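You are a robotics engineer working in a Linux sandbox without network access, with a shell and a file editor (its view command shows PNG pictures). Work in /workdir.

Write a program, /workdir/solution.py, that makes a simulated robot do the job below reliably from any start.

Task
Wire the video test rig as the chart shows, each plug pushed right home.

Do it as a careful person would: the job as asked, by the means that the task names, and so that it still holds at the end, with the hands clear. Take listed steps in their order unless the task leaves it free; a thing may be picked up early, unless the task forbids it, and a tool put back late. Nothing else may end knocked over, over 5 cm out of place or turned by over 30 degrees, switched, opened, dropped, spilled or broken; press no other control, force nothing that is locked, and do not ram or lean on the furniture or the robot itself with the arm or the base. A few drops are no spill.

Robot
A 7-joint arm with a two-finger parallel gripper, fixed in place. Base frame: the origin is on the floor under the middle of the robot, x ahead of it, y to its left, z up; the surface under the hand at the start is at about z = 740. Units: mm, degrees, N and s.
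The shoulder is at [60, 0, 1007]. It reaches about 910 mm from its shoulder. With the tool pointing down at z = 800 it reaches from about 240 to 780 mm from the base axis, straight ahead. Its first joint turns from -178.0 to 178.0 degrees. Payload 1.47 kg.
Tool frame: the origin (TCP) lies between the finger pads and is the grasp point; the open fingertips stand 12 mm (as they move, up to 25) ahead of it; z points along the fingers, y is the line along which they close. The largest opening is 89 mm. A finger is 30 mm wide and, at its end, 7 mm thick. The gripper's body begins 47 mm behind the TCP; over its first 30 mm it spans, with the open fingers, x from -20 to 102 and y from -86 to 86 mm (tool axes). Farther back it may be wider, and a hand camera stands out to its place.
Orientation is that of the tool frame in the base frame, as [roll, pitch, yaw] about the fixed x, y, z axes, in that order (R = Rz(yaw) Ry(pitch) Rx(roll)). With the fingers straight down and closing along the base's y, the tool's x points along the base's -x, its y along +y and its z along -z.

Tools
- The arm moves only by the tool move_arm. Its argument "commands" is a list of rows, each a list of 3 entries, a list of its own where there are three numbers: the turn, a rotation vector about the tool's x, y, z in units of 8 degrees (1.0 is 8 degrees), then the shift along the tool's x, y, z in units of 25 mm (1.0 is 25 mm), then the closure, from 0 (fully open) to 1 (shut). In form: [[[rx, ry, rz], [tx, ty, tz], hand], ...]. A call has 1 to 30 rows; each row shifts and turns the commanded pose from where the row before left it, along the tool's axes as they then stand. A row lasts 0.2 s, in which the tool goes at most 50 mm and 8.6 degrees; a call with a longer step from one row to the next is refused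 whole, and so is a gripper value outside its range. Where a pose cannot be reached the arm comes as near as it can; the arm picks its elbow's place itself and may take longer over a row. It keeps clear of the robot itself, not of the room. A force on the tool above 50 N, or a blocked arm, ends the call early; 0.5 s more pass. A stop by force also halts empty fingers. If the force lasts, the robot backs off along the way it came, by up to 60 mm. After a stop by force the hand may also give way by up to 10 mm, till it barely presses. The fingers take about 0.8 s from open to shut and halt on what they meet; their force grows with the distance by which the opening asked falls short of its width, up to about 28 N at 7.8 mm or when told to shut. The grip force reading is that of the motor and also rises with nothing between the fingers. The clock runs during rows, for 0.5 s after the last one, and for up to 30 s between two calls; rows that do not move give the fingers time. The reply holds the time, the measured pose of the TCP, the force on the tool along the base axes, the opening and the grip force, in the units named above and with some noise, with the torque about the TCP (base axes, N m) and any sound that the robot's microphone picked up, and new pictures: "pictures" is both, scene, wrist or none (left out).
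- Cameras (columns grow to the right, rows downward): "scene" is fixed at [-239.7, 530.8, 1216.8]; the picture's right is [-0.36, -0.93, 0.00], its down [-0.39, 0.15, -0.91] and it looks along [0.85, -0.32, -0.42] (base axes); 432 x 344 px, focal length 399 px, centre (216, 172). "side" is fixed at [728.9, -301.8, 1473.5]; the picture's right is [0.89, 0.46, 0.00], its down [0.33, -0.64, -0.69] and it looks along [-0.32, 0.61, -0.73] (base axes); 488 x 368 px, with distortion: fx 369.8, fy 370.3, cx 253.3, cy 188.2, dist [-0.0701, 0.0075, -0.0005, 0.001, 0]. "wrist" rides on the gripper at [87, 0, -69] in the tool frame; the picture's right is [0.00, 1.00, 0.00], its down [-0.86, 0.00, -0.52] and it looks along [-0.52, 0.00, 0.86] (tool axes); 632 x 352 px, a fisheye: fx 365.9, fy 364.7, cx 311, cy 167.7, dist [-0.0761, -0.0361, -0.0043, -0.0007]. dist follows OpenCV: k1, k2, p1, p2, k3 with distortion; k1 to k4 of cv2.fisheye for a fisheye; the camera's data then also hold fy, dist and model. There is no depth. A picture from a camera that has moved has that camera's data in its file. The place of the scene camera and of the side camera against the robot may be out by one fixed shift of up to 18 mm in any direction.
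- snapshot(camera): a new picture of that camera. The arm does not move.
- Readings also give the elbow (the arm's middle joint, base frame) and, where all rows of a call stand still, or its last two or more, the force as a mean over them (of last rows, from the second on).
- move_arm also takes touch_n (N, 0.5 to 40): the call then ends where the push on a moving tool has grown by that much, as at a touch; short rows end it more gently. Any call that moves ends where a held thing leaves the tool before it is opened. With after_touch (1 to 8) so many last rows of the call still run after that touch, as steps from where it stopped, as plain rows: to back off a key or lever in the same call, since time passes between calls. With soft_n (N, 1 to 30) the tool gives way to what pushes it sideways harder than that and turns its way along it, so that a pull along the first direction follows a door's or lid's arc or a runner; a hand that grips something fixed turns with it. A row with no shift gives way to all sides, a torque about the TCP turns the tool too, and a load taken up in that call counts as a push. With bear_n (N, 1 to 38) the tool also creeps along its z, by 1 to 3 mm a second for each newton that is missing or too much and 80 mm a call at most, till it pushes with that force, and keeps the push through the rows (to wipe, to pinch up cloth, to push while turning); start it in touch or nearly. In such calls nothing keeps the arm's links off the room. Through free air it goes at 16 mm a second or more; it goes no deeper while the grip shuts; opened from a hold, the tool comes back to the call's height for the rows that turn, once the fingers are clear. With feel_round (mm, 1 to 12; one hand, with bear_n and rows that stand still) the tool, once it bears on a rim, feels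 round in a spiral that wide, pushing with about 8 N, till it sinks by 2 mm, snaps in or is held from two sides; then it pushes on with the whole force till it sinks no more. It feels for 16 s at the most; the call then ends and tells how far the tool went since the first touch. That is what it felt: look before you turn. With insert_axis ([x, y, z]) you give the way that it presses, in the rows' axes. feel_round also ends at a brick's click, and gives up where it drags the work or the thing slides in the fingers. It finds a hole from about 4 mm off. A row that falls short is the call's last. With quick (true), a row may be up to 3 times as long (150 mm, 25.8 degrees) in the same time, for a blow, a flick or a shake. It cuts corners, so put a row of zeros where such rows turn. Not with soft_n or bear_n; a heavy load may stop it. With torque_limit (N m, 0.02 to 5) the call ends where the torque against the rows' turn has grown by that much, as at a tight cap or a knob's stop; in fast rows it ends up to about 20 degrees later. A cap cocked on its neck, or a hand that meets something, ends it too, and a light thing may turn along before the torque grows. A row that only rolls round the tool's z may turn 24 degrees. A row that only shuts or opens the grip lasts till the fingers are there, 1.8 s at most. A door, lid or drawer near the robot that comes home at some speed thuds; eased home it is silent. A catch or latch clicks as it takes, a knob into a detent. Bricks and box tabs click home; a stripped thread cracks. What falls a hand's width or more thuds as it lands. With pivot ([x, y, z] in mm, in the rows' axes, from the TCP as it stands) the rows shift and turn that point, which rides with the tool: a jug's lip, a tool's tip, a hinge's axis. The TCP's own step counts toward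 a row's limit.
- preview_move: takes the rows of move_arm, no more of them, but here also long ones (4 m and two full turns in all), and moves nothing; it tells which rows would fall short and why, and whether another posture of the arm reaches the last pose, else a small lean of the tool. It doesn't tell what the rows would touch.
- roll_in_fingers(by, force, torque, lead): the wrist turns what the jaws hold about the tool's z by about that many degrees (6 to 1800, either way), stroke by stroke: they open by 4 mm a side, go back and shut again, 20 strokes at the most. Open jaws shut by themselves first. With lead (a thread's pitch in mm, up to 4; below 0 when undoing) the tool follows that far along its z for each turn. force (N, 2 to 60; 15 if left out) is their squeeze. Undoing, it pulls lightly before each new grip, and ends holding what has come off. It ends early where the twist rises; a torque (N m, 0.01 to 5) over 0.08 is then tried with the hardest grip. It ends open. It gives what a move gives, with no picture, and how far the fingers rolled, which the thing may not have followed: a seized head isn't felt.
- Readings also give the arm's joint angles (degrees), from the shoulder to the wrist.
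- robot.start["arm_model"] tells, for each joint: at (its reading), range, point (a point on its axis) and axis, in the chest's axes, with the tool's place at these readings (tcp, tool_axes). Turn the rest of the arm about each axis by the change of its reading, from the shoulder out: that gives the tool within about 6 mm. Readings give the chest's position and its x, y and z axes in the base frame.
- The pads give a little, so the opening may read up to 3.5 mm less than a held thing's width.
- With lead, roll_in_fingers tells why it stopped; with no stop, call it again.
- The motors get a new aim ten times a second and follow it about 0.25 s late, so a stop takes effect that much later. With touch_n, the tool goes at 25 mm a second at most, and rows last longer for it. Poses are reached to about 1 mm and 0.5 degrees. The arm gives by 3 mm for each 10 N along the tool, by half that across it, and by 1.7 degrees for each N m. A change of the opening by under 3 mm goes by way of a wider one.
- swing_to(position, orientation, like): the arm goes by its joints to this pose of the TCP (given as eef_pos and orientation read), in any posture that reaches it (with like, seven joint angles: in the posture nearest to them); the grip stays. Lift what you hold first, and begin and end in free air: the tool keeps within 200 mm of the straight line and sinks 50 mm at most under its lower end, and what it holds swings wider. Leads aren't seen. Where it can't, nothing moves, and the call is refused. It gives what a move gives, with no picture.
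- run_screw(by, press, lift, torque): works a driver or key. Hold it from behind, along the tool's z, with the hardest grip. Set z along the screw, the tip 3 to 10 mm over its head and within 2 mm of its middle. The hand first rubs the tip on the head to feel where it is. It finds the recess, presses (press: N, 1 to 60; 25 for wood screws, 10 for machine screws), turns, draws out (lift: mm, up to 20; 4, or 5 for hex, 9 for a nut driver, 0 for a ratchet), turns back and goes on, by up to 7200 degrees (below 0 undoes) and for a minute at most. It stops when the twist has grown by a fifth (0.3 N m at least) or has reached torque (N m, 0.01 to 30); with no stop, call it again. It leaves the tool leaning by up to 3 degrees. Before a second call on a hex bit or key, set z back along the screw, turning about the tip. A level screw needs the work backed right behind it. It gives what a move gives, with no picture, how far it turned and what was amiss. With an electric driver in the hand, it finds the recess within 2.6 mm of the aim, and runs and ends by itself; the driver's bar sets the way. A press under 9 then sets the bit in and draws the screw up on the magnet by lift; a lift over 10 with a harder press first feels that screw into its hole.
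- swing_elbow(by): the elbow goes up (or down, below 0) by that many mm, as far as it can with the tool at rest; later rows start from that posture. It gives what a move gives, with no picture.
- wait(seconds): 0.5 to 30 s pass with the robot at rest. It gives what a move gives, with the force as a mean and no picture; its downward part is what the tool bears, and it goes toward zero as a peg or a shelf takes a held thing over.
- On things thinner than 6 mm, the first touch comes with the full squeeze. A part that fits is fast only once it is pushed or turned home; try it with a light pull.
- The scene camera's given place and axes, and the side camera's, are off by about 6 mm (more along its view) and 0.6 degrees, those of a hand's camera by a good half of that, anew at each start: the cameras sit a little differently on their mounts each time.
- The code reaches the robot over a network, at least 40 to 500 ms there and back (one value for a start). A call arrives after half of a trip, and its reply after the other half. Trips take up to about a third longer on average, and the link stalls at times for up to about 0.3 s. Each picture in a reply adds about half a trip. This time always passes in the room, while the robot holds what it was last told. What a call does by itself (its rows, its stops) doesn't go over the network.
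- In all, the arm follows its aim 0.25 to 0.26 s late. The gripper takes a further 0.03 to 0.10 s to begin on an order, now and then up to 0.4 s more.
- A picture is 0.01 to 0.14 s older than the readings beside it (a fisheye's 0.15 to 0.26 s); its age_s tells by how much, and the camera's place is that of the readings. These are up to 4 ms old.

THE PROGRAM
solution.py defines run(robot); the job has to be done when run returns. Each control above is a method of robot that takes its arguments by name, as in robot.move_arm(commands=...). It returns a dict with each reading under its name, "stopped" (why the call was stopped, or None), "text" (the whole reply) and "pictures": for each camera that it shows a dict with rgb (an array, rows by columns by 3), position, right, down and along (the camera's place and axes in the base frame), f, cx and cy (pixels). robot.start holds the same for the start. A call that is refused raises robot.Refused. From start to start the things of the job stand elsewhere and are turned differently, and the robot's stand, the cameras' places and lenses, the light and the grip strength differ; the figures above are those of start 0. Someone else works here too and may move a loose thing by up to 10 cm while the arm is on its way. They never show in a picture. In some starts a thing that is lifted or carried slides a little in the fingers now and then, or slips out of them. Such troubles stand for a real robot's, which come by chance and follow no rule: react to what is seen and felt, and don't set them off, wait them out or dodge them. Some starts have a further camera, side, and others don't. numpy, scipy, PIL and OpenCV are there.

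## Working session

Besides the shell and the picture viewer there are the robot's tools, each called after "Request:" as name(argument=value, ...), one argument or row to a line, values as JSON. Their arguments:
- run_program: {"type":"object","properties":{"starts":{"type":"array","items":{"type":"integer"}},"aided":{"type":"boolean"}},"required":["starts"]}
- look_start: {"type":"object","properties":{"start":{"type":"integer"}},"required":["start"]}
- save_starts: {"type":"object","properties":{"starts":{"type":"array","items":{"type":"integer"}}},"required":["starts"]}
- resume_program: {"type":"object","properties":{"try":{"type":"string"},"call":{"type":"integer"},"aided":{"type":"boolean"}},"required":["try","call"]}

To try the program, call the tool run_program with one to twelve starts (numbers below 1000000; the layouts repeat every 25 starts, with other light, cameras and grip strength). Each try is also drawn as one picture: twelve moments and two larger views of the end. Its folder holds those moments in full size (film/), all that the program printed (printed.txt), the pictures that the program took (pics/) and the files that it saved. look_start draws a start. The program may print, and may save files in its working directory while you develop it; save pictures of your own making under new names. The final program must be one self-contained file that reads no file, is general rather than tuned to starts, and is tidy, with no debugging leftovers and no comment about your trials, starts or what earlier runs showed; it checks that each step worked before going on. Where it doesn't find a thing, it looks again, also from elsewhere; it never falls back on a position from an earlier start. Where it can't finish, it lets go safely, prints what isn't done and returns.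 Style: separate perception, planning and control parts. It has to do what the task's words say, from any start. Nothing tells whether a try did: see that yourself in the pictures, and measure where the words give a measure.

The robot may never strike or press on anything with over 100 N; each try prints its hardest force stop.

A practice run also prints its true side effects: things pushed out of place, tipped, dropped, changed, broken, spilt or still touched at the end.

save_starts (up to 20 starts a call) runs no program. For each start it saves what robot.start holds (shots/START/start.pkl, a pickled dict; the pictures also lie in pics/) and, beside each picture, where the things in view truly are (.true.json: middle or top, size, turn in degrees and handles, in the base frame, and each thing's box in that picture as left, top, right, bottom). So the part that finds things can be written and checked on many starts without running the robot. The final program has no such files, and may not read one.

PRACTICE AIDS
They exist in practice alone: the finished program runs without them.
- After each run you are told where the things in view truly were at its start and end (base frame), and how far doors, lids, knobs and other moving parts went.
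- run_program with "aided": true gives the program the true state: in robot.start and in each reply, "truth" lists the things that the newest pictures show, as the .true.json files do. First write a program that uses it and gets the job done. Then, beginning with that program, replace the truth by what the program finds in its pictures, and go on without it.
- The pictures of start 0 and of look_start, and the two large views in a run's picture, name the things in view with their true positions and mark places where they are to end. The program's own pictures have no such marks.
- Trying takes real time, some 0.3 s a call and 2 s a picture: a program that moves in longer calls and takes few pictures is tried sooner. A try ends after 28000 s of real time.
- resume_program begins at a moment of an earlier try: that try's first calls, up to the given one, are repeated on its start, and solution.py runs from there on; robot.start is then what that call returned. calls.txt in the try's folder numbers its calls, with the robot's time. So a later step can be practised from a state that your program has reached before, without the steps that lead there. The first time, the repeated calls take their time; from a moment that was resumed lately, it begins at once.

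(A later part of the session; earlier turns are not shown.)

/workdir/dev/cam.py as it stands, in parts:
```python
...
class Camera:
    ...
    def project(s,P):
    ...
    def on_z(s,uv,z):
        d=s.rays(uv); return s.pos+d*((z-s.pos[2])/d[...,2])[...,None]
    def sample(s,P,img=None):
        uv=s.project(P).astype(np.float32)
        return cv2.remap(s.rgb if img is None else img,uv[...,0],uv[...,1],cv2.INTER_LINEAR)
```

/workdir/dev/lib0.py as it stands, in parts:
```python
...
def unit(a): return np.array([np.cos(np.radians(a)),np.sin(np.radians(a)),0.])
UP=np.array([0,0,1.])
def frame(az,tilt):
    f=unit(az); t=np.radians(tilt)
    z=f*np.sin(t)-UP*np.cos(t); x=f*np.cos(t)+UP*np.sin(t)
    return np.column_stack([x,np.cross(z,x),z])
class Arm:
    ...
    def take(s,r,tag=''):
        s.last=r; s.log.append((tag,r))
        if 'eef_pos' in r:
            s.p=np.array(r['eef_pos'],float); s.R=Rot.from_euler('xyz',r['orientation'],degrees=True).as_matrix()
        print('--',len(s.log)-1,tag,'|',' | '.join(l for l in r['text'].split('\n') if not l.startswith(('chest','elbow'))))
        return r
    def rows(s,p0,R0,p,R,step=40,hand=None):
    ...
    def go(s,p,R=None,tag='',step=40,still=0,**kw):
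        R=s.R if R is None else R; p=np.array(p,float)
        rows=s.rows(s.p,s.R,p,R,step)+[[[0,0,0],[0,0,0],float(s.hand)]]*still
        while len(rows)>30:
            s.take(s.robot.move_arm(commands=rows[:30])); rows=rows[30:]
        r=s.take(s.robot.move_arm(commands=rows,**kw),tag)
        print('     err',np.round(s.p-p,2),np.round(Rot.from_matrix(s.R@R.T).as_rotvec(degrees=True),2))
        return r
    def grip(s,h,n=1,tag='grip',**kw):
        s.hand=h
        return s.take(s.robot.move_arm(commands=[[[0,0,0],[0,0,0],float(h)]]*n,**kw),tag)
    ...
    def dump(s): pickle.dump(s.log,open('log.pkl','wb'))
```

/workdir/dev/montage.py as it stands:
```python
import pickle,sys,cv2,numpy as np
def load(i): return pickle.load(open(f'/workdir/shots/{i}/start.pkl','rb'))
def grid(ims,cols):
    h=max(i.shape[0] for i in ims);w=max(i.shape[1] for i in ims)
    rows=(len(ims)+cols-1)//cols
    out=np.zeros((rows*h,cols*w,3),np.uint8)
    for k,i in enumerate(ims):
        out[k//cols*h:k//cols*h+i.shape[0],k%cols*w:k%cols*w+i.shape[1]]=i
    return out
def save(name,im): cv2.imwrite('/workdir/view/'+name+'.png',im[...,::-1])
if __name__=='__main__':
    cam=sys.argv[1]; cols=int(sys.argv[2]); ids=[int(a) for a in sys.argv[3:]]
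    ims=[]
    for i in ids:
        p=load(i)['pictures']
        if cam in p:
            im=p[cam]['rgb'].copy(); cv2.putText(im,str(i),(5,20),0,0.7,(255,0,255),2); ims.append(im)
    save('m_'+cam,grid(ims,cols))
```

```bash
cd /workdir; ls runs/003_start0 runs/003_start0/pics; cut -c1-420 runs/003_start0/printed.txt | sed -e 's/wrist_torque: [^|]*|//' -e 's/| joints allow.*//' | head -75
```

```text
runs/003_start0:
calls.txt
film
film.png
log.pkl
pics
printed.txt
solution.py

runs/003_start0/pics:
000_scene.json
000_scene.png
000_side.json
000_side.png
000_wrist.json
000_wrist.png
002_wrist.json
002_wrist.png
003_side.json
003_side.png
004_scene.json
004_scene.png
005_wrist.json
005_wrist.png
006_wrist.json
006_wrist.png
007_wrist.json
007_wrist.png
009_wrist.json
009_wrist.png
010_side.json
010_side.png
011_scene.json
011_scene.png
011_wrist.json
011_wrist.png
012_wrist.json
012_wrist.png
013_wrist.json
013_wrist.png
014_wrist.json
014_wrist.png
015_wrist.json
015_wrist.png
016_wrist.json
016_wrist.png
018_side.json
018_side.png
042_wrist.json
042_wrist.png
044_wrist.json
044_wrist.png
045_wrist.json
045_wrist.png
046_wrist.json
046_wrist.png
049_wrist.json
049_wrist.png
050_wrist.json
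050_wrist.png
052_wrist.json
052_wrist.png
053_wrist.json
053_wrist.png
-- 0 start | time: 0.0 | eef_pos: [361.6, 134.9, 1058.0] | orientation: [-180.0, 0.0, -180.0] | wrist_force: [-0.4, 0.2, -0.5] |  opening: 88.7 | grip_force: 0.0 | joint angles: [62.3, -34.2, -28.5, 128.6, -15.7, 82.6, -139.8]
['Refused', 'start']
-- 1 swing | time: 2.6 | eef_pos: [400.3, 259.6, 1039.3] | orientation: [-179.7, -30.7, 46.6] | wrist_force: [0.1, 1.0, -1.4] |  opening: 88.7 | grip_force: 0.0 | joint angles: [-16.3, -43.0, 42.1, 141.5, 51.6, 52.4, -48.1]
-- 2 snap | taken
-- 3 snap | taken
-- 4 snap | taken
-- 5 chart | time: 5.2 | eef_pos: [424.3, 214.3, 970.0] | orientation: [178.7, -70.2, 48.3] | wrist_force: [-0.6, 0.4, 0.3] | mean force: [0.39, 0.13, 0.1] |  opening: 88.7 | grip_force: 0.1 | joint angles: [-8.0, -35.2, 33.1, 164.4, 131.1, 42.7, -130.3] 
     err [0.7  0.57 0.  ] [-0.15 -0.46  0.08]
-- 6 face | time: 7.5 | eef_pos: [578.9, 162.6, 820.9] | orientation: [-179.2, -65.0, 46.6] | wrist_force: [0.5, -0.1, 0.0] | mean force: [0.28, -0.32, -0.58] |  opening: 88.7 | grip_force: 0.2 | joint angles: [-22.1, 23.2, 29.0, 132.9, 124.5, 39.3, -163.4] 
     err [-2.14 -0.02  0.9 ] [0.23 0.25 0.33]
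-- 7 face | time: 9.4 | eef_pos: [471.4, 264.1, 819.8] | orientation: [179.9, -65.3, 47.1] | wrist_force: [0.3, -0.8, -0.3] | mean force: [-0.42, -0.19, -0.17] |  opening: 88.7 | grip_force: 0.0 | joint angles: [1.0, 12.4, 24.2, 147.8, 153.9, 44.2, -175.2] 
     err [ 0.06 -0.82 -0.2 ] [ 0.19 -0.24  0.01]
-- 8 face | time: 12.8 | eef_pos: [377.7, 355.0, 820.1] | orientation: [179.8, -64.6, 47.2] | wrist_force: [0.6, -0.4, 0.4] |  opening: 88.7 | grip_force: 0.1 | joint angles: [136.9, 49.7, -73.9, 151.7, 174.9, 45.8, -125.1] | out of reach, approached as far as the arm can: row 4 (row 4: the arm would meet the robot's body; short by 20.0 mm and 0.0 degrees) 
     err [ 16.06 -12.22   0.1 ] [-0.35  0.21  0.02]
-- 9 snap | taken
-- 10 vert | time: 15.9 | eef_pos: [429.9, 400.2, 798.7] | orientation: [-180.0, -0.3, 46.8] | wrist_force: [-0.8, 0.4, 0.4] | mean force: [-0.16, 0.37, -0.26] |  opening: 88.7 | grip_force: 0.1 | joint angles: [97.3, 44.7, -58.2, 107.6, 46.7, 55.1, -29.5] 
     err [-0.1  0.2 -1.3] [ 0.22 -0.2  -0.2 ]
-- 11 grip | time: 17.2 | eef_pos: [429.8, 400.3, 798.7] | orientation: [-180.0, -0.3, 46.8] | wrist_force: [0.2, 0.4, -0.1] | mean force: [-0.04, -0.03, 0.26] |  opening: 45.0 | grip_force: 0.1 | joint angles: [97.3, 44.7, -58.2, 107.6, 46.8, 55.1, -29.5] 
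-- 12 grip | time: 18.4 | eef_pos: [429.8, 400.3, 798.7] | orientation: [-180.0, -0.3, 46.8] | wrist_force: [-0.6, 0.5, -0.2] | mean force: [-0.4, -0.05, 0.12] |  opening: 30.9 | grip_force: 0.0 | joint angles: [97.3, 44.7, -58.2, 107.6, 46.8, 55.1, -29.5] 
-- 13 grip | time: 19.5 | eef_pos: [429.8, 400.3, 798.7] | orientation: [-180.0, -0.3, 46.8] | wrist_force: [0.5, -0.3, 0.2] | mean force: [0.13, -0.15, -0.08] |  opening: 21.6 | grip_force: 0.1 | joint angles: [97.3, 44.7, -58.2, 107.6, 46.8, 55.1, -29.5] 
-- 14 grip | time: 20.6 | eef_pos: [429.8, 400.3, 798.7] | orientation: [-180.0, -0.3, 46.8] | wrist_force: [0.5, -0.3, -1.4] | mean force: [-0.17, -0.03, 0.11] |  opening: 13.6 | grip_force: 0.0 | joint angles: [97.3, 44.7, -58.2, 107.6, 46.8, 55.1, -29.5] 
-- 15 grip | time: 21.7 | eef_pos: [429.8, 400.3, 798.7] | orientation: [-180.0, -0.3, 46.8] | wrist_force: [0.0, -0.3, 0.4] | mean force: [-0.01, -0.18, -0.46] |  opening: 0.0 | grip_force: 22.3 | joint angles: [97.3, 44.7, -58.2, 107.6, 46.8, 55.1, -29.5] 
-- 16 snap | taken
-- 17 grip | time: 23.0 | eef_pos: [429.8, 400.3, 798.7] | orientation: [-180.0, -0.3, 46.8] | wrist_force: [-0.3, -0.3, 0.1] | mean force: [0.03, -0.07, 0.28] |  opening: 13.9 | grip_force: 0.0 | joint angles: [97.3, 44.7, -58.2, 107.6, 46.8, 55.1, -29.5] 
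-- 18 above | time: 24.2 | eef_pos: [429.3, 389.4, 780.4] | orientation: [179.8, 0.1, 46.9] | wrist_force: [0.8, -0.6, -0.7] | mean force: [0.17, -0.34, -0.3] |  opening: 13.9 | grip_force: 0.1 | joint angles: [96.4, 45.3, -56.7, 109.4, 47.9, 52.9, -31.1] 
     err [-0.7 -0.6  0.4] [-0.21 -0.08 -0.1 ]
-- 19 touch0 | time: 28.2 | eef_pos: [430.4, 390.5, 765.3] | orientation: [179.9, 0.1, 46.9] | wrist_force: [0.1, 0.5, -0.3] |  opening: 13.9 | grip_force: 0.1 | joint angles: [95.5, 47.4, -55.4, 108.9, 50.0, 52.1, -32.2] 
     err [ 0.4  0.5 10.3] [ 0.07  0.07 -0.  ]
-- 20 still | time: 29.5 | eef_pos: [430.4, 390.5, 765.3] | orientation: [179.8, 0.1, 46.9] | wrist_force: [-0.7, -0.8, 0.5] | mean force: [-0.1, 0.18, 0.23] |  opening: 13.9 | grip_force: 0.1 | joint angles: [95.5, 47.4, -55.4, 108.9, 50.0, 52.1, -32.2] 
-- 21 up | time: 30.3 | eef_pos: [430.8, 389.7, 785.0] | orientation: [179.9, 0.0, 46.9] | wrist_force: [-0.7, -0.1, -0.4] |  opening: 13.9 | grip_force: 0.2 | joint angles: [96.6, 45.2, -57.3, 109.1, 47.7, 53.6, -31.1] 
     err [ 0.8 -0.3  0. ] [ 0.14  0.   -0.  ]
-- 22 above | time: 31.8 | eef_pos: [430.3, 390.4, 780.1] | orientation: [180.0, -9.9, 47.1] | wrist_force: [0.2, 0.3, 0.8] | mean force: [0.27, -0.26, 0.47] |  opening: 13.9 | grip_force: 0.0 | joint angles: [99.7, 40.8, -55.4, 118.2, 56.0, 38.6, -38.1] 
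     err [0.3 0.4 0.1] [-0.07  0.07  0.1 ]
-- 23 touch10 | time: 35.6 | eef_pos: [428.7, 389.9, 767.5] | orientation: [180.0, -9.9, 47.1] | wrist_force: [0.0, 0.9, 0.3] |  opening: 13.9 | grip_force: 0.1 | joint angles: [98.5, 41.8, -53.5, 118.3, 57.5, 37.3, -39.0] 
     err [-1.3 -0.1 12.5] [0. 0. 0.]
-- 24 still | time: 36.8 | eef_pos: [428.6, 389.9, 767.5] | orientation: [180.0, -9.9, 47.1] | wrist_force: [-0.4, 0.4, -0.7] | mean force: [0.13, -0.13, -0.06] |  opening: 13.9 | grip_force: 0.0 | joint angles: [98.6, 41.7, -53.5, 118.3, 57.5, 37.3, -39.0] 
-- 25 up | time: 37.7 | eef_pos: [429.8, 389.1, 784.7] | orientation: [180.0, -9.9, 47.1] | wrist_force: [0.5, -0.7, -1.0] |  opening: 13.9 | grip_force: 0.1 | joint angles: [99.9, 39.8, -55.7, 118.6, 54.7, 38.6, -37.5] 
     err [-0.2 -0.9 -0.3] [0. 0. 0.]
-- 26 above | time: 39.1 | eef_pos: [430.7, 390.1, 780.5] | orientation: [-179.6, -20.0, 47.1] | wrist_force: [0.4, 0.1, -0.1] | mean force: [0.3, -0.14, 0.19] |  opening: 13.9 | grip_force: 0.0 | joint angles: [98.2, 35.2, -49.0, 124.7, 68.8, 23.5, -50.6] 
     err [0.7 0.1 0.5] [0.26 0.28 0.24]
-- 27 touch20 | time: 42.8 | eef_pos: [430.1, 389.6, 768.9] | orientation: [-179.7, -20.0, 47.2] | wrist_force: [0.3, 0.2, 0.4] |  opening: 13.9 | grip_force: 0.1 | joint angles: [96.4, 36.3, -46.7, 124.3, 71.2, 22.6, -52.5] 
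     err [ 0.1 -0.4 13.9] [-0.06 -0.07  0.07]
-- 28 still | time: 44.0 | eef_pos: [430.2, 389.7, 768.9] | orientation: [-179.7, -20.0, 47.2] | wrist_force: [-0.4, 0.0, 0.0] | mean force: [-0.19, 0.18, 0.33] |  opening: 13.9 | grip_force: 0.0 | joint angles: [96.4, 36.3, -46.7, 124.3, 71.2, 22.6, -52.5] 
-- 29 up | time: 44.8 | eef_pos: [430.4, 389.9, 784.6] | orientation: [-179.7, -20.0, 47.2] | wrist_force: [-0.4, 0.6, -0.3] |  opening: 13.9 | grip_force: 0.0 | joint angles: [98.4, 34.4, -49.2, 125.0, 67.3, 23.5, -49.6] 
     err [ 0.4 -0.1 -0.4] [0. 0. 0.]
-- 30 above | time: 46.3 | eef_pos: [429.8, 390.0, 780.3] | orientation: [179.8, -30.2, 46.8] | wrist_force: [-0.2, 0.1, -0.4] | mean force: [0.19, -0.46, -0.27] |  opening: 13.9 | grip_force: 0.0 | joint angles: [92.3, 31.8, -38.6, 125.6, 97.6, 10.8, -78.3] 
     err [-0.2  0.   0.3] [ 0.03 -0.26 -0.3 ]
-- 31 touch30 | time: 50.0 | eef_pos: [429.0, 390.3, 769.3] | orientation: [179.8, -30.2, 46.7] | wrist_force: [1.1, 0.8, -0.2] |  opening: 13.9 | grip_force: 0.1 | joint angles: [91.8, 33.6, -38.0, 124.7, 101.6, 11.4, -81.5] 
     err [-1.   0.3 14.3] [ 0.   0.  -0.1]
-- 32 still | time: 51.2 | eef_pos: [429.0, 390.3, 769.3] | orientation: [179.8, -30.2, 46.8] | wrist_force: [0.6, 0.6, -0.8] | mean force: [-0.17, 0.12, 0.49] |  opening: 13.9 | grip_force: 0.1 | joint angles: [91.8, 33.6, -38.0, 124.7, 101.6, 11.3, -81.5] 
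-- 33 up | time: 52.0 | eef_pos: [429.2, 390.1, 785.2] | orientation: [179.7, -30.1, 46.8] | wrist_force: [-0.3, -0.8, 0.9] |  opening: 13.9 | grip_force: 0.1 | joint angles: [92.3, 30.6, -38.3, 126.1, 95.3, 10.2, -76.6] 
     err [-0.8  0.1  0.2] [-0.13  0.01 -0.05]
would fall short: row 1 (row 1: the arm is stretched; short by 149.0 mm and 0.0 degrees; no clear posture reaches the last pose from here)
-- 34 up | time: 53.2 | eef_pos: [428.5, 390.1, 839.0] | orientation: [179.7, -30.0, 46.8] | wrist_force: [0.0, 0.1, -0.4] |  opening: 88.4 | grip_force: 0.1 | joint angles: [99.2, 21.6, -46.1, 131.5, 70.3, 9.4, -55.2] 
     err [-0.7  0.  -1. ] [-0.07  0.07  0.  ]
-- 35 plug | time: 56.1 | eef_pos: [568.1, 141.8, 835.6] | orientation: [179.9, -30.8, 67.0] | wrist_force: [0.0, 0.1, 0.1] | mean force: [-0.03, -0.54, 0.02] |  opening: 88.4 | grip_force: 0.0 | joint angles: [58.0, 24.3, -52.6, 124.3, 71.6, 47.1, -111.4] 
     err [ 1.68 -0.78 -0.9 ] [-0.22 -0.   -0.05]
-- 36 plug | time: 58.0 | eef_pos: [568.0, 141.9, 791.3] | orientation: [-179.9, -31.2, 67.0] | wrist_force: [0.0, 0.0, 0.4] | mean force: [-0.38, 0.14, 0.03] |  opening: 35.3 | grip_force: 0.0 | joint angles: [54.2, 31.1, -48.6, 123.5, 80.5, 47.9, -118.4] 
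     err [ 1.58 -0.68 -0.2 ] [0.22 0.   0.05]
-- 37 plug | time: 59.7 | eef_pos: [575.6, 168.0, 792.5] | orientation: [180.0, -15.0, 67.0] | wrist_force: [-0.1, -0.2, 0.3] | mean force: [-0.04, -0.58, 0.09] |  opening: 35.3 | grip_force: 0.0 | joint angles: [63.4, 37.0, -52.7, 116.1, 61.4, 46.6, -94.5] 
     err [-0.59  2.41  1.  ] [-0. -0. -0.]
-- 38 plug | time: 62.6 | eef_pos: [637.9, 111.0, 790.9] | orientation: [179.7, -55.2, 127.3] | wrist_force: [-0.3, -0.4, 0.3] | mean force: [0.03, 0.12, 0.4] |  opening: 35.3 | grip_force: 0.0 | joint angles: [2.6, 75.9, -24.7, 37.7, 60.5, 113.2, -139.4] 
     err [-0.26 -1.12 -0.6 ] [ 0.26 -0.02  0.05]
-- 39 up | time: 64.2 | eef_pos: [636.9, 112.3, 839.3] | orientation: [-179.8, -54.9, 126.9] | wrist_force: [1.2, -0.2, -0.4] |  opening: 88.5 | grip_force: 0.0 | joint angles: [3.2, 70.1, -24.4, 40.7, 59.3, 115.4, -137.4] 
     err [-1.   1.3 -0.7] [-0.41  0.05  0.01]
-- 40 plug | time: 67.5 | eef_pos: [469.3, 221.3, 838.2] | orientation: [-179.6, -31.0, 45.0] | wrist_force: [0.3, 0.5, 0.8] | mean force: [-0.17, 0.06, 0.32] |  opening: 88.5 | grip_force: 0.1 | joint angles: [69.1, 4.6, -35.1, 144.0, 78.5, 8.4, -86.5] 
     err [0.12 0.12 1.7 ] [0.24 0.24 0.21]
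-- 41 plug | time: 69.4 | eef_pos: [470.7, 220.8, 792.3] | orientation: [-179.9, -31.1, 44.8] | wrist_force: [-0.3, 0.8, 0.9] | mean force: [0.03, 0.05, -0.26] |  opening: 36.2 | grip_force: 0.0 | joint angles: [66.3, 14.9, -32.8, 139.1, 103.7, 12.6, -108.8] 
     err [ 1.52 -0.38  0.8 ] [ 0.13 -0.01 -0.15]
-- 42 plug | time: 71.1 | eef_pos: [486.0, 238.7, 790.9] | orientation: [179.5, -15.1, 45.1] | wrist_force: [0.2, 0.3, 0.0] | mean force: [-0.03, -0.15, -0.29] |  opening: 36.2 | grip_force: 0.1 | joint angles: [76.4, 21.7, -44.5, 133.9, 50.3, 22.3, -54.9] 
     err [-0.86 -0.16 -0.6 ] [-0.27 -0.41 -0.03]
-- 43 plug | time: 74.0 | eef_pos: [524.0, 166.1, 791.7] | orientation: [-179.8, -54.8, 104.9] | wrist_force: [0.5, 0.5, -0.8] | mean force: [0.03, 0.17, 0.45] |  opening: 36.2 | grip_force: 0.0 | joint angles: [24.6, 37.9, -29.5, 110.3, 69.4, 82.4, -149.5] 
     err [-0.29  0.03  0.2 ] [-0.22  0.06  0.06]
```

```bash
cd /workdir && cat > dev/pics.py <<'EOF'
import sys,cv2,glob
from montage import *
run=glob.glob('/workdir/runs/'+sys.argv[1]+'*')[0]; cols=int(sys.argv[2]); sc=float(sys.argv[3])
ims=[]
for n in sys.argv[4:]:
    for f in sorted(glob.glob(f'{run}/pics/{n}*.png')):
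        im=cv2.imread(f)[...,::-1].copy(); im=cv2.resize(im,None,fx=sc,fy=sc,interpolation=cv2.INTER_CUBIC if sc>1 else cv2.INTER_AREA)
        cv2.putText(im,f.split('/')[-1][:4],(5,20),0,0.6,(255,0,255),2); ims.append(im)
save('z',grid(ims,cols))
EOF
python3 dev/pics.py 003 3 1 002 005 006 007 009 010 015 042 044 045 046 050 052 053 018
```

```text
(no output)
```

View /workdir/view/z.png

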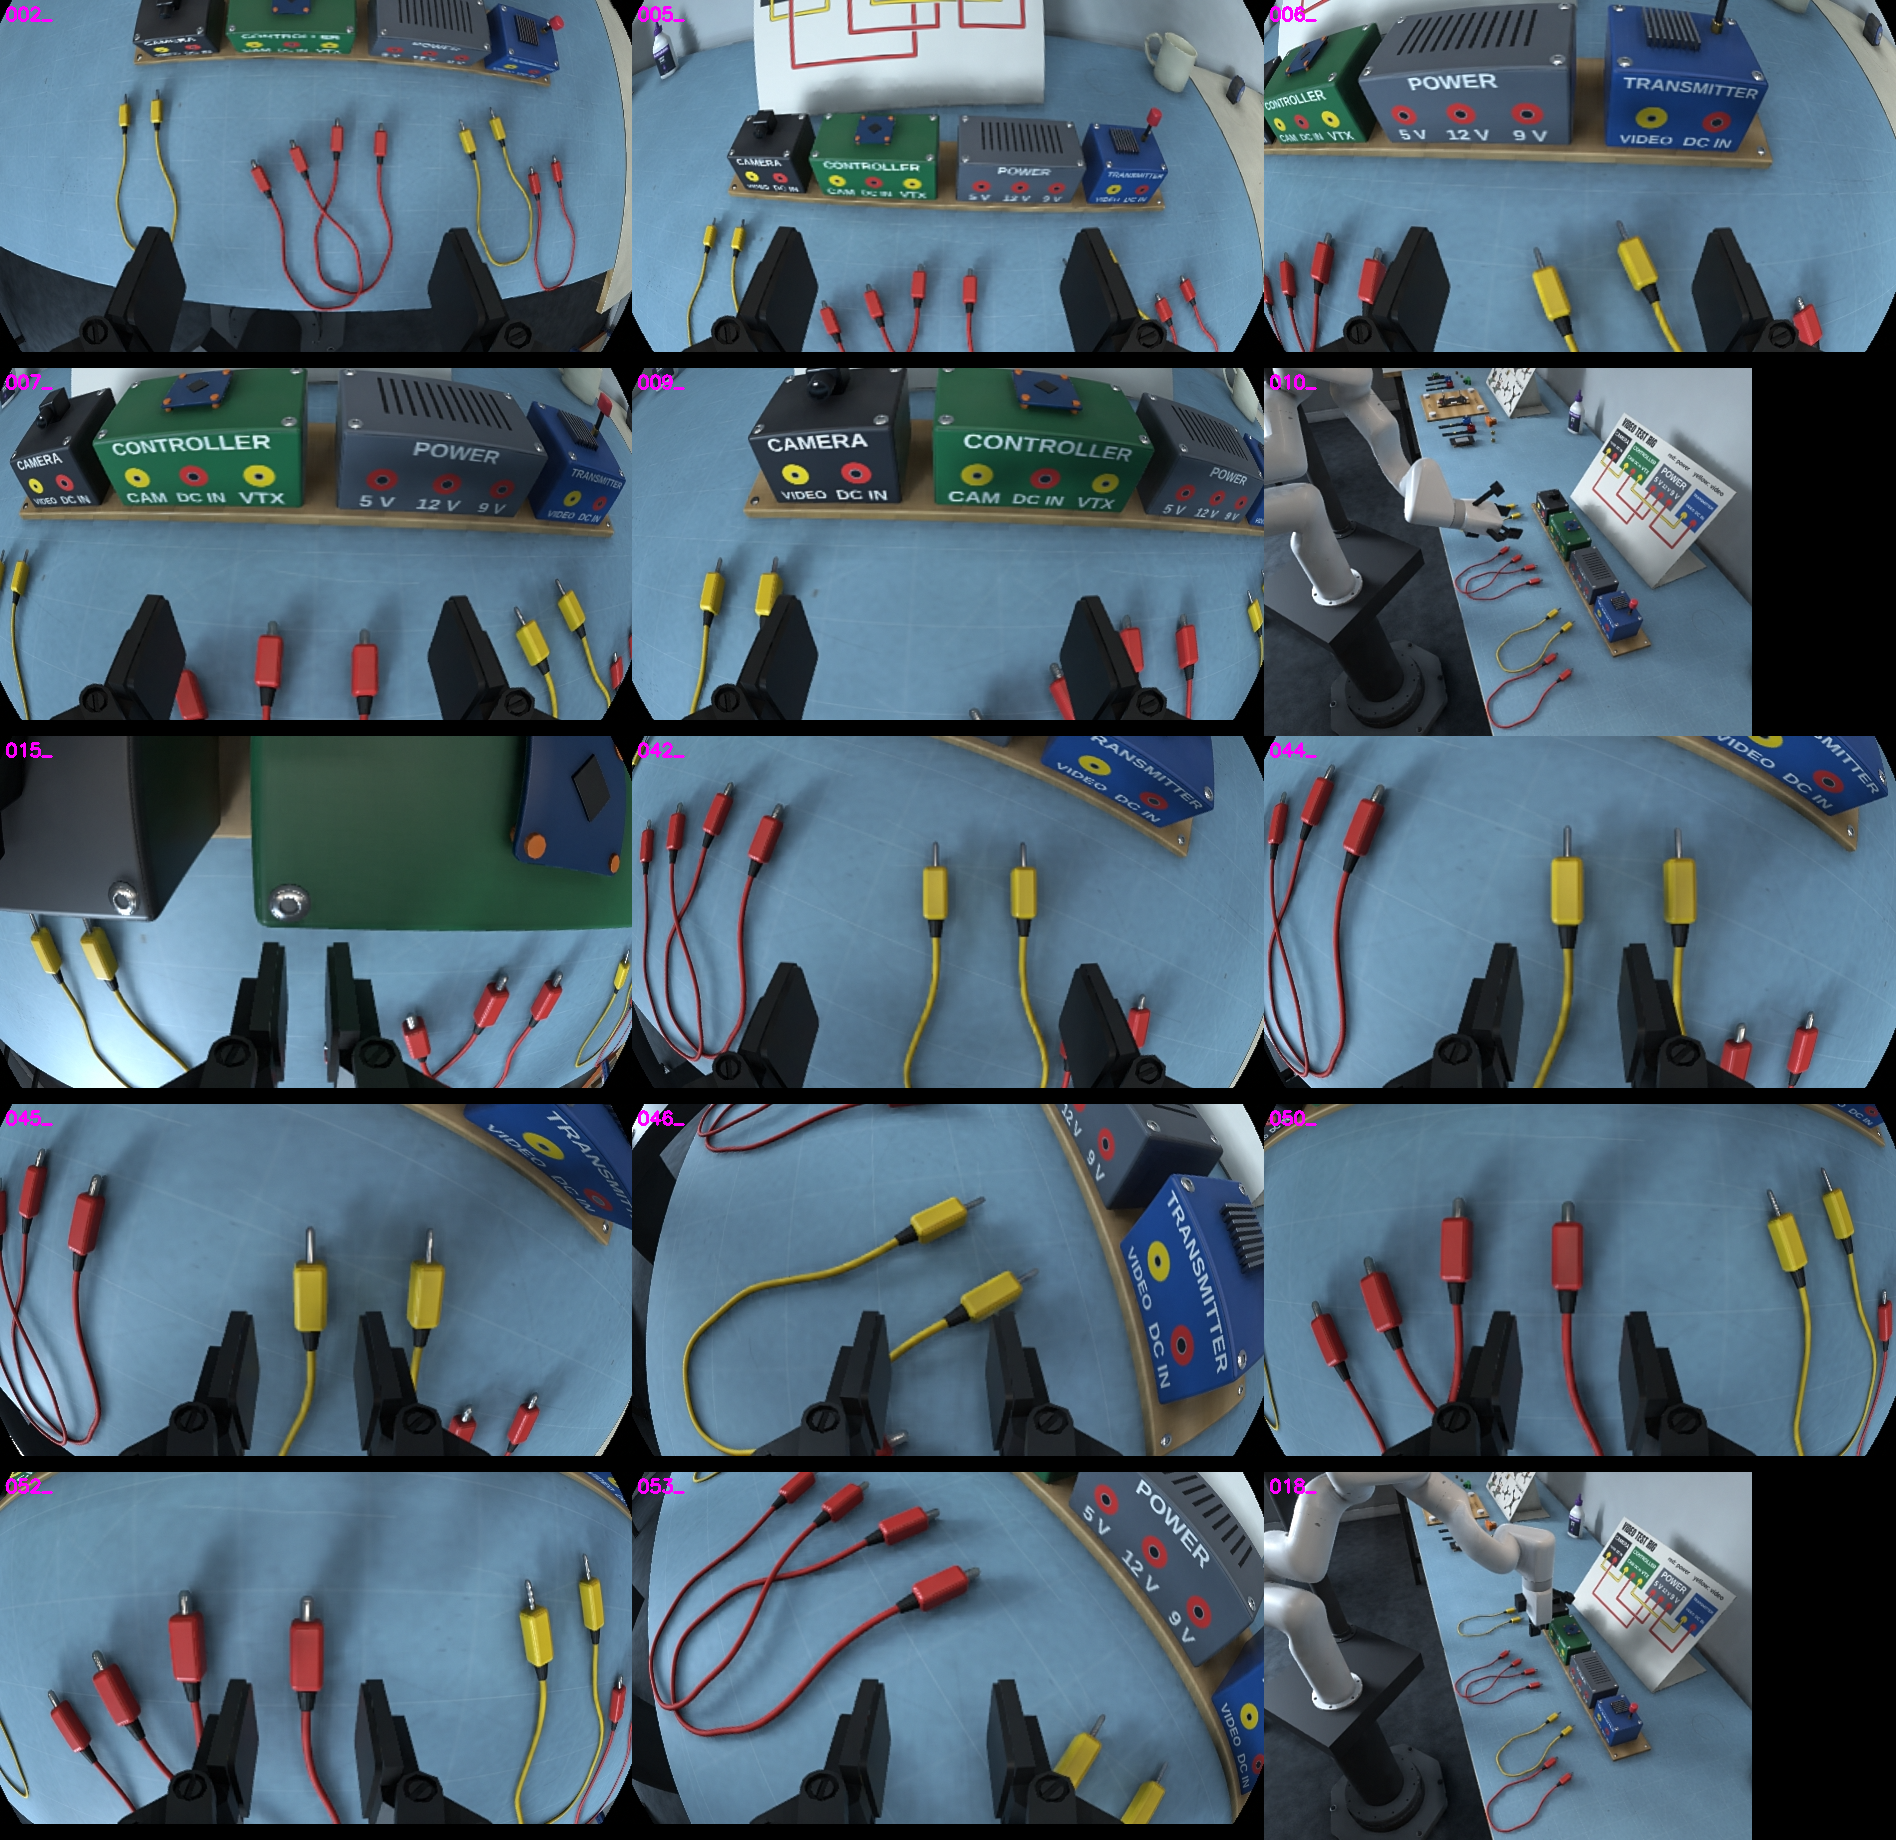

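```bash
cd /workdir && cat > dev/t1.py <<'EOF'
import sys,json; sys.path.insert(0,'dev')
from montage import *
from cam import *
from lib0 import *
from scipy.optimize import least_squares
log=pickle.load(open('runs/003_start0/log.pkl','rb'))
print(log[2][1].keys(), log[5][1].keys(), log[19][1]['stopped'], log[8][1]['stopped'], log[8][1].keys())
for k in (0,5,6,7,10,35,36,43):
    r=log[k][1]; c=Camera(r['pictures']['wrist']); R=Rot.from_euler('xyz',r['orientation'],degrees=True).as_matrix()
    print(k,np.round(R.T@(c.pos-r['eef_pos']),2),np.round(Rot.from_matrix(R.T@c.R.T).as_rotvec(degrees=True),2))
obs={5:{0:(120,177),1:(150,178),2:(207,181),3:(242,182),4:(280,184),5:(349,186),6:(387,187),7:(423,188),8:(480,189),9:(508,189)},
6:{5:(139,114),6:(197,113),7:(262,113),8:(387,117),9:(452,121)},
7:{0:(36,117),1:(66,114),2:(136,110),3:(193,108),4:(258,108),5:(381,111),6:(447,116),7:(502,121),8:(572,130),9:(600,136)},
8:{0:(163,107),1:(224,105),2:(344,106),3:(413,110),4:(473,115),5:(553,124),6:(586,130)},
38:{7:(474,40),8:(526,157),9:(550,241)},43:{5:(474,28),6:(522,80),7:(566,140)}}
def centre(c,uv,yel):
    im=c.rgb.astype(float); m=(im[...,0]-im[...,2]) 
    u,v=uv; w=m[v-22:v+23,max(0,u-22):u+23]
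    b=(w>0.5*np.percentile(w,97)-10).astype(np.uint8)
    cs,_=cv2.findContours(b,cv2.RETR_EXTERNAL,cv2.CHAIN_APPROX_NONE)
    cc=max(cs,key=lambda x:cv2.pointPolygonTest(x,(22,22),True)); M=cv2.moments(cc)
    return np.array([M['m10']/M['m00']+u-22,M['m01']/M['m00']+v-22])
P=[]
for s in range(10):
    cs=[(Camera(log[k][1]['pictures']['wrist']),o[s]) for k,o in obs.items() if s in o]
    cs=[(c,centre(c,uv,0)) for c,uv in cs]
    r=least_squares(lambda p:np.concatenate([c.project(p)-uv for c,uv in cs]),cs[0][0].on_z(cs[0][1],770))
    P.append(r.x); print(s,np.round(r.x,1),np.round(r.fun,1))
P=np.array(P); d=P[-1]-P[0]; d/=np.linalg.norm(d); print(np.degrees(np.arctan2(d[1],d[0])),np.round((P-P[0])@d,1),np.round((P-P[0])@np.cross(UP,d),1))
ims=[]
for k,c0,yaw in ((36,[584,184,746.5],-23),(37,[584,184,746.5],-23),(41,[501,253,746.5],-45),(42,[501,253,746.5],-45)):
    c=Camera(log[k][1]['pictures']['wrist'])
    A,B=np.meshgrid(np.arange(35,-35,-.1),np.arange(12,-12,-.1),indexing='ij')
    for z in (0,5):
        im=c.sample(np.array(c0)+UP*z+A[...,None]*unit(yaw+90)+B[...,None]*unit(yaw+180))
        im[::50,::3]=255; im[::3,20::50]=255
        ims.append(im)
save('z',grid(ims,8))
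EOF
python3 dev/t1.py
```

```text
dict_keys(['stopped', 'text', 'taken', 'truth', 'pictures']) dict_keys(['stopped', 'text', 'time', 'eef_pos', 'orientation', 'wrist_force', 'mean force', 'wrist_torque', 'opening', 'grip_force', 'joint angles', 'elbow', "joints allow a turn about the tool's z of", 'chest position', 'chest axes', 'truth', 'pictures']) stopped in row 17: the force on the tool changed by as much as was asked; the commanded pose now lies on the row's line, as far along as the tool got None dict_keys(['stopped', 'text', 'time', 'eef_pos', 'orientation', 'wrist_force', 'wrist_torque', 'opening', 'grip_force', 'joint angles', 'elbow', 'out of reach, approached as far as the arm can', "joints allow a turn about the tool's z of", 'chest position', 'chest axes', 'truth', 'pictures'])
0 [ 85.9  -0.6 -68.6] [-24.46 -24.36  87.56]
5 [ 86.18   0.57 -68.84] [-24.38 -24.44  87.59]
6 [ 85.83   0.64 -68.89] [-24.32 -24.42  87.59]
7 [ 85.97   0.28 -68.68] [-24.4  -24.4   87.58]
10 [ 87.01   0.53 -68.25] [-24.38 -24.4   87.58]
35 [ 86.23   0.49 -68.39] [-24.35 -24.41  87.54]
36 [ 86.41   0.47 -68.79] [-24.36 -24.43  87.6 ]
43 [ 85.91   0.82 -69.05] [-24.33 -24.4   87.57]
0 [394.  506.4 775.3] [ 0.2  0.1  0.1  0.7 -0.1 -0.6]
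1 [422.6 477.9 775.4] [ 0.2 -0.1 -0.   0.7 -0.  -0.5]
2 [472.6 428.2 775.2] [ 0.3 -0.2 -0.1  0.7 -0.  -0.6]
3 [501.3 399.5 775.1] [ 0.5 -0.2 -0.2  0.8 -0.  -0.6]
4 [530.  371.  774.9] [ 0.6 -0.3 -0.4  0.6  0.  -0.5]
5 [578.5 320.6 776. ] [ 0.3  0.1  0.3  1.  -1.4  0.8  0.7  0.1  1.9 -1. ]
6 [607.1 292.1 775.8] [ 0.2  0.1  0.5  1.  -1.1  0.6  0.6  0.2  1.6 -1.2]
7 [634.4 262.7 776.7] [ 0.7  0.7 -0.3  1.8  0.1  1.3  2.  -0.3  0.8 -1.5]
8 [684.3 213.6 776.2] [ 0.6  0.4 -0.3  1.5 -0.2  0.7  1.9 -0.7]
9 [713.4 185.4 775.4] [ 0.3  0.5  0.1  1.4 -0.4  0.5  1.6 -0.5]
-45.153854004190684 [  0.   40.4 110.9 151.5 191.9 261.8 302.2 342.3 412.4 452.9] [ 0.   0.1  0.5  0.7  0.9 -0.3 -0.1 -1.4 -0.7 -0. ]
```

View /workdir/view/z.png

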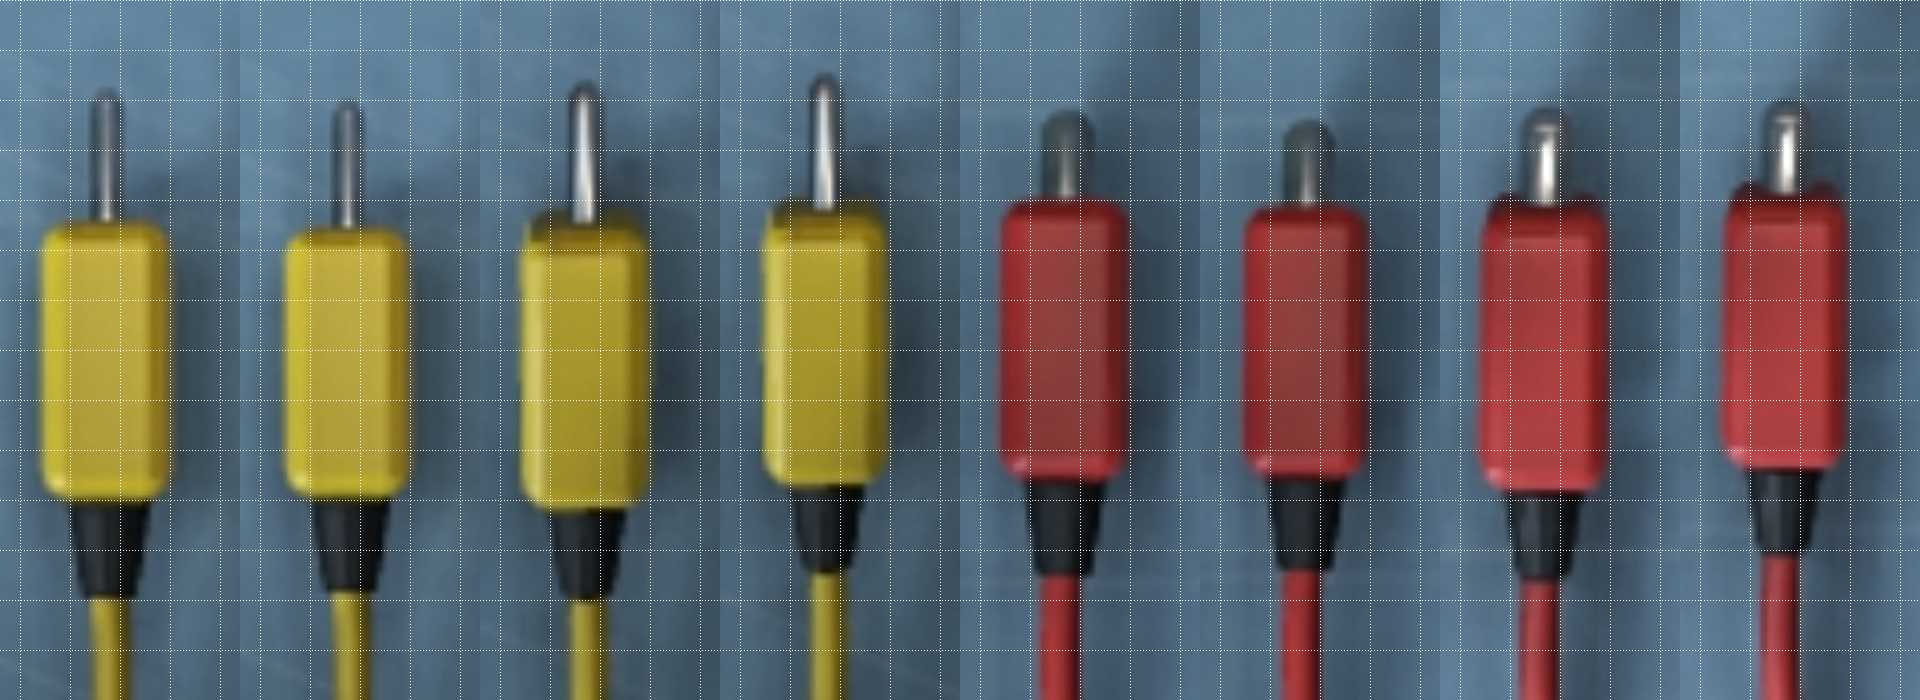

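```bash
cd /workdir && python3 - <<'EOF'
import json
for i in (0,25,50,1,26):
    t=json.load(open(f'shots/{i}/pics/000_side.true.json'))['things']
    print(i,[x['centre'] for x in t if 'plug' in x['name']][:3])
import pickle
for i in list(range(12,27))+[50]:
    d=pickle.load(open(f'shots/{i}/start.pkl','rb')); print(i,d['eef_pos'],d['joint angles'],d['pictures']['wrist']['f'],list(d['pictures']))
EOF
python3 - <<'EOF'
import re
s=open('/workdir/dev/lib0.py').read()
s=s.replace("""print('--',len(s.log)-1,tag,'|',' | '.join(l for l in r['text'].split('\\n') if not l.startswith(('chest','elbow'))))""","""print('--',len(s.log)-1,tag,'|',' | '.join(l for l in r['text'].split('\\n') if not l.startswith(('chest','elbow','joint','orient','time'))).replace('wrist_','').replace('eef_pos: ',''),end='')""")
s=s.replace("print('--',","print('\\n--',").replace("print('     err',np.round(s.p-p,2),np.round(Rot.from_matrix(s.R@R.T).as_rotvec(degrees=True),2))","print(' err',np.round(s.p-p,1),np.round(Rot.from_matrix(s.R@R.T).as_rotvec(degrees=True),1),end='')")
open('/workdir/dev/lib0.py','w').write(s)
EOF
cat dev/lib0.py > solution.py; cat >> solution.py <<'EOF'
def run(robot):
    a=Arm(robot)
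    try: main(a,robot)
    finally: a.dump()
def main(a,robot):
    az=44.85; f=unit(az); r=unit(az-90); S0=np.array([394.8,505.2,776.])
    offs=[0,40,110,150,190,260,300,340,410,450]
    T=22
    a.take(robot.swing_to(position=[400,260,1000],orientation=Rot.from_matrix(frame(az,31)).as_euler('xyz',degrees=True).tolist(),like=[35,-20,0,80,0,70,0]),'swing')
    for c,yaw,k,back,pin,mode in (([303,494,746.5],-41,0,2,14,'plain'),([501,253,746.5],-45,6,0,10,'feel')):
        d=unit(yaw+90); c=np.array(c)-d*back
        R=frame(yaw+90,T); g=c-d*13+UP*23.8
        a.hand=.65
        a.go(g+UP*50,R,'over',still=2)
        a.go(g+UP*18,R,'over')
        for _ in range(2): a.go(g+UP*18,R,'fix')
        a.go(g,R,'down',touch_n=4,step=4,pictures='wrist')
        a.grip(1,pictures='wrist')
        a.go(g+UP*45,R,'lift',still=2,pictures='wrist')
        S=S0+r*offs[k]; R=frame(az,T); home=S-f*27+UP*23.8
        a.go(home-f*(pin+60),R,'front',step=20,still=2,pictures='both')
        a.go(home-f*(pin+30),R,'front',step=20,still=2,pictures='wrist')
        a.go(home-f*(pin+4),R,'pre',step=20)
        a.go(home-f*(pin+4),R,'fix')
        a.go(home-f*(pin+4),R,'fix',still=3,pictures='wrist')
        if mode=='plain':
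            for s in (-pin+2,-pin+5,-pin+8,-3,-1,1,3):
                a.go(home+f*s,R,'push %d'%s,step=2,touch_n=20,still=3)
        else:
            a.take(robot.move_arm(commands=[[[0,0,0],[0,0,0],1]]*30,bear_n=20,feel_round=4,insert_axis=(R.T@f).tolist()),'feel')
            print('\n',np.round(np.array([f,r,UP])@(a.p-home),1),a.last['time']-a.log[-2][1]['time'])
        a.grip(1,3,pictures='both')
        a.go(a.p-f*2,None,'pull',step=1,still=3)
        a.go(a.p-f*2,None,'pull',step=1,still=3)
        a.go(home+f*3,None,'push',step=1,still=3,touch_n=20)
        a.grip(.7,pictures='wrist')
        a.go(a.p+UP*35-f*10,None,'off',pictures='wrist',still=2)
        a.go(a.p+UP*15-f*30,frame(az,31),'off',pictures='wrist',still=2)
        a.go(a.p+UP*120-f*80,frame(az,31),'off',pictures='both',still=2)
EOF
```

```text
0 [[303.0, 494.0, 746.0], [340.0, 463.0, 746.0], [378.0, 314.0, 746.0]]
25 [[303.0, 494.0, 746.0], [340.0, 463.0, 746.0], [378.0, 314.0, 746.0]]
50 [[303.0, 494.0, 746.0], [340.0, 463.0, 746.0], [378.0, 314.0, 746.0]]
1 [[286.0, 486.0, 746.0], [325.0, 459.0, 746.0], [399.0, 483.0, 746.0]]
26 [[286.0, 486.0, 746.0], [325.0, 459.0, 746.0], [399.0, 483.0, 746.0]]
12 [130.0, 443.7, 1024.7] [80.3, -5.6, 0.7, 113.6, 0.1, 72.0, -99.1] 365.9 ['scene', 'wrist', 'side']
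13 [379.4, 375.5, 1066.6] [48.5, 2.7, 1.1, 97.4, -0.1, 79.9, -130.4] 365.9 ['scene', 'wrist', 'side']
14 [392.3, 362.2, 1054.2] [47.1, 2.3, 0.3, 99.8, 0.0, 77.8, -132.6] 365.9 ['scene', 'wrist', 'side']
15 [79.6, 364.4, 1032.8] [86.1, -22.1, 0.7, 127.9, 0.3, 74.2, -93.4] 365.9 ['scene', 'wrist', 'side']
16 [318.8, 424.3, 1103.2] [56.6, 4.3, 2.1, 89.6, -0.2, 86.2, -121.3] 365.9 ['scene', 'wrist', 'side']
17 [376.8, 378.4, 1100.6] [49.1, 3.5, 1.0, 90.9, -0.1, 85.6, -129.9] 365.9 ['scene', 'wrist', 'side']
18 [408.9, 216.7, 1029.7] [54.0, -14.0, -19.9, 120.3, -5.0, 73.0, -143.9] 365.9 ['scene', 'wrist', 'side']
19 [379.3, 96.7, 1106.2] [67.6, -36.0, -34.6, 119.0, -19.5, 91.8, -142.1] 365.9 ['scene', 'wrist', 'side']
20 [460.4, 22.3, 1102.1] [83.3, -36.8, -56.3, 108.1, -30.0, 93.8, -149.2] 365.9 ['scene', 'wrist', 'side']
21 [418.8, 331.3, 1074.4] [40.9, 1.9, 1.8, 97.1, -0.1, 81.0, -137.2] 365.9 ['scene', 'wrist', 'side']
22 [377.2, 268.4, 1085.4] [43.6, -12.2, -2.9, 110.4, -0.6, 81.8, -139.2] 365.9 ['scene', 'wrist', 'side']
23 [473.9, 42.7, 1018.2] [88.3, -38.7, -64.4, 118.9, -34.8, 81.9, -144.6] 365.9 ['scene', 'wrist', 'side']
24 [387.6, -58.4, 1055.2] [63.0, -52.4, -47.0, 126.4, -35.5, 94.2, -153.2] 365.9 ['scene', 'wrist', 'side']
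25 [440.2, 51.8, 1038.0] [84.0, -42.5, -56.0, 121.6, -34.2, 86.3, -141.0] 365.9 ['scene', 'wrist', 'side']
26 [376.1, 379.2, 1114.6] [49.3, 4.0, 0.9, 88.0, -0.1, 88.0, -129.8] 365.9 ['scene', 'wrist', 'side']
50 [229.6, 366.2, 1113.1] [65.2, -13.8, -0.1, 107.4, 0.0, 86.4, -114.9] 365.9 ['scene', 'wrist', 'side']
```

Request:
run_program(
  starts=[0],
  aided=true,
)

```text
start 0: the program ran to its end; ended at 90 s after 49 calls; force stops 0; side effects: none; picture: runs/004_start0/film.png
truly, at the start (base frame, mm): yellow video lead middle [251.0, 396.0, 743.0]; yellow video plug middle [303.0, 494.0, 746.0], turned -41.0 degrees; yellow video plug middle [340.0, 463.0, 746.0], turned -41.0 degrees; red power lead middle [364.0, 208.0, 745.0]; red power plug middle [378.0, 314.0, 746.0], turned -17.0 degrees; red power plug middle [423.0, 301.0, 747.0], turned -22.0 degrees; red power lead middle [409.0, 197.0, 743.0]; red power plug middle [469.0, 290.0, 746.0], turned -45.0 degrees; red power plug middle [501.0, 253.0, 746.0], turned -45.0 degrees; yellow video lead middle [565.0, 75.0, 743.0]; yellow video plug middle [584.0, 184.0, 746.0], turned -23.0 degrees; yellow video plug middle [628.0, 166.0, 746.0], turned -23.0 degrees; red power lead middle [604.0, -36.0, 743.0]; red power plug middle [626.0, 71.0, 746.0], turned -24.0 degrees; red power plug middle [670.0, 51.0, 746.0], turned -24.0 degrees
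truly, at the end (base frame, mm): yellow video lead middle [287.0, 396.0, 746.0]; yellow video plug middle [371.0, 482.0, 754.0], turned -51.0 degrees; yellow video plug middle [342.0, 463.0, 746.0], turned -24.0 degrees; red power lead middle [372.0, 206.0, 744.0]; red power plug middle [378.0, 314.0, 746.0], turned -18.0 degrees; red power plug middle [425.0, 300.0, 747.0], turned -13.0 degrees; red power lead middle [475.0, 205.0, 753.0]; red power plug middle [468.0, 301.0, 746.0], turned -37.0 degrees; red power plug middle [596.0, 278.0, 781.0], turned -45.0 degrees; yellow video lead middle [565.0, 75.0, 743.0]; yellow video plug middle [584.0, 184.0, 746.0], turned -23.0 degrees; yellow video plug middle [628.0, 166.0, 746.0], turned -23.0 degrees; red power lead middle [604.0, -36.0, 743.0]; red power plug middle [626.0, 71.0, 746.0], turned -24.0 degrees; red power plug middle [670.0, 51.0, 746.0], turned -24.0 degrees; wiring chart middle [672.0, 578.0, 873.0], turned -38.0 degrees
0.04, 0.01] | opening: 12.8 | grip_force: 27.6 err [ 0.2  1.  -0.2] [-0.3  0.  -0. ]
-- 38 pre | [577.7, 264.3, 799.4] | force: [0.1, -0.2, -0.4] | torque: [-0.01, 0.01, 0.01] | opening: 12.8 | grip_force: 27.8 err [ 0.4  0.7 -0.4] [ 0.1 -0.  -0.1]
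-- 39 fix | [576.8, 263.9, 799.3] | force: [-0.7, 0.0, -0.9] | torque: [0.01, 0.03, -0.02] | opening: 12.8 | grip_force: 27.9 err [-0.5  0.3 -0.5] [ 0.1 -0.  -0. ]
-- 40 fix | [578.0, 262.6, 799.8] | force: [0.5, -0.4, -1.1] | mean force: [-0.12, -0.22, -0.18] | torque: [0.0, 0.0, -0.03] | opening: 12.8 | grip_force: 28.0 err [ 0.7 -1.   0. ] [-0.3  0.1 -0.1]
-- 41 feel | [588.4, 269.8, 806.1] | force: [0.0, -0.9, -0.5] | mean force: [-6.06, -5.6, 0.3] | torque: [-0.03, -0.07, -0.04] | opening: 12.8 | grip_force: 28.2 | the tool went since the first touch: [8.9, 5.7, 7.8] | heard: snap | stopped in row 30: it sank and bears again, or is held from two sides; the commanded pose is now the measured one
 [-1.8  3.4  6.3] 12.500000000000007

-- 42 grip | [588.4, 269.8, 806.1] | force: [-0.9, -0.9, 0.4] | mean force: [-0.34, -0.44, 0.0] | torque: [0.07, 0.01, -0.02] | opening: 12.8 | grip_force: 27.6
-- 43 pull | [588.3, 269.8, 806.0] | force: [2.1, 2.0, -1.4] | mean force: [2.56, 2.31, -1.43] | torque: [0.04, -0.07, -0.01] | opening: 12.8 | grip_force: 27.9 err [ 1.3  1.4 -0.1] [ 0.1 -0.1 -0. ]
-- 44 pull | [588.2, 269.6, 806.0] | force: [6.2, 6.2, -3.4] | mean force: [5.44, 4.69, -3.06] | torque: [0.05, -0.06, -0.02] | opening: 12.8 | grip_force: 27.8 err [1.3 1.2 0. ] [ 0.1 -0.1  0.1]
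-- 45 push | [588.1, 269.9, 805.6] | force: [-5.2, -5.8, 11.6] | mean force: [-5.58, -6.51, 11.05] | torque: [0.11, -0.09, 0.02] | opening: 12.8 | grip_force: 27.9 err [-1.3 -5.7  5.8] [-0.2 -0.1 -0.3]
-- 46 grip | [588.1, 269.9, 805.6] | force: [-0.3, 0.0, -0.2] | mean force: [-0.19, 0.16, -0.36] | torque: [0.02, 0.03, 0.01] | opening: 27.0 | grip_force: 0.1
-- 47 off | [580.5, 266.5, 835.9] | force: [0.1, 1.8, 0.0] | mean force: [-0.35, -0.11, 0.7] | torque: [0.02, 0.02, -0.05] | opening: 27.0 | grip_force: 0.1 err [-0.5  3.7 -4.7] [0.2 0.5 0.1]
-- 48 off | [559.4, 243.5, 849.7] | force: [0.4, -0.1, -0.6] | mean force: [-0.35, -0.08, 0.51] | torque: [0.01, 0.01, 0.03] | opening: 27.0 | grip_force: 0.2 err [ 0.2 -1.8 -1.2] [-0.3  0.   0.2]
-- 49 off | [502.2, 187.6, 970.2] | force: [0.0, 1.6, -0.6] | mean force: [-0.39, -0.48, 0.05] | torque: [-0.04, -0.02, 0.02] | opening: 27.0 | grip_force: 0.1 err [-0.5  0.5  0.5] [-0.   0.1  0. ]
```

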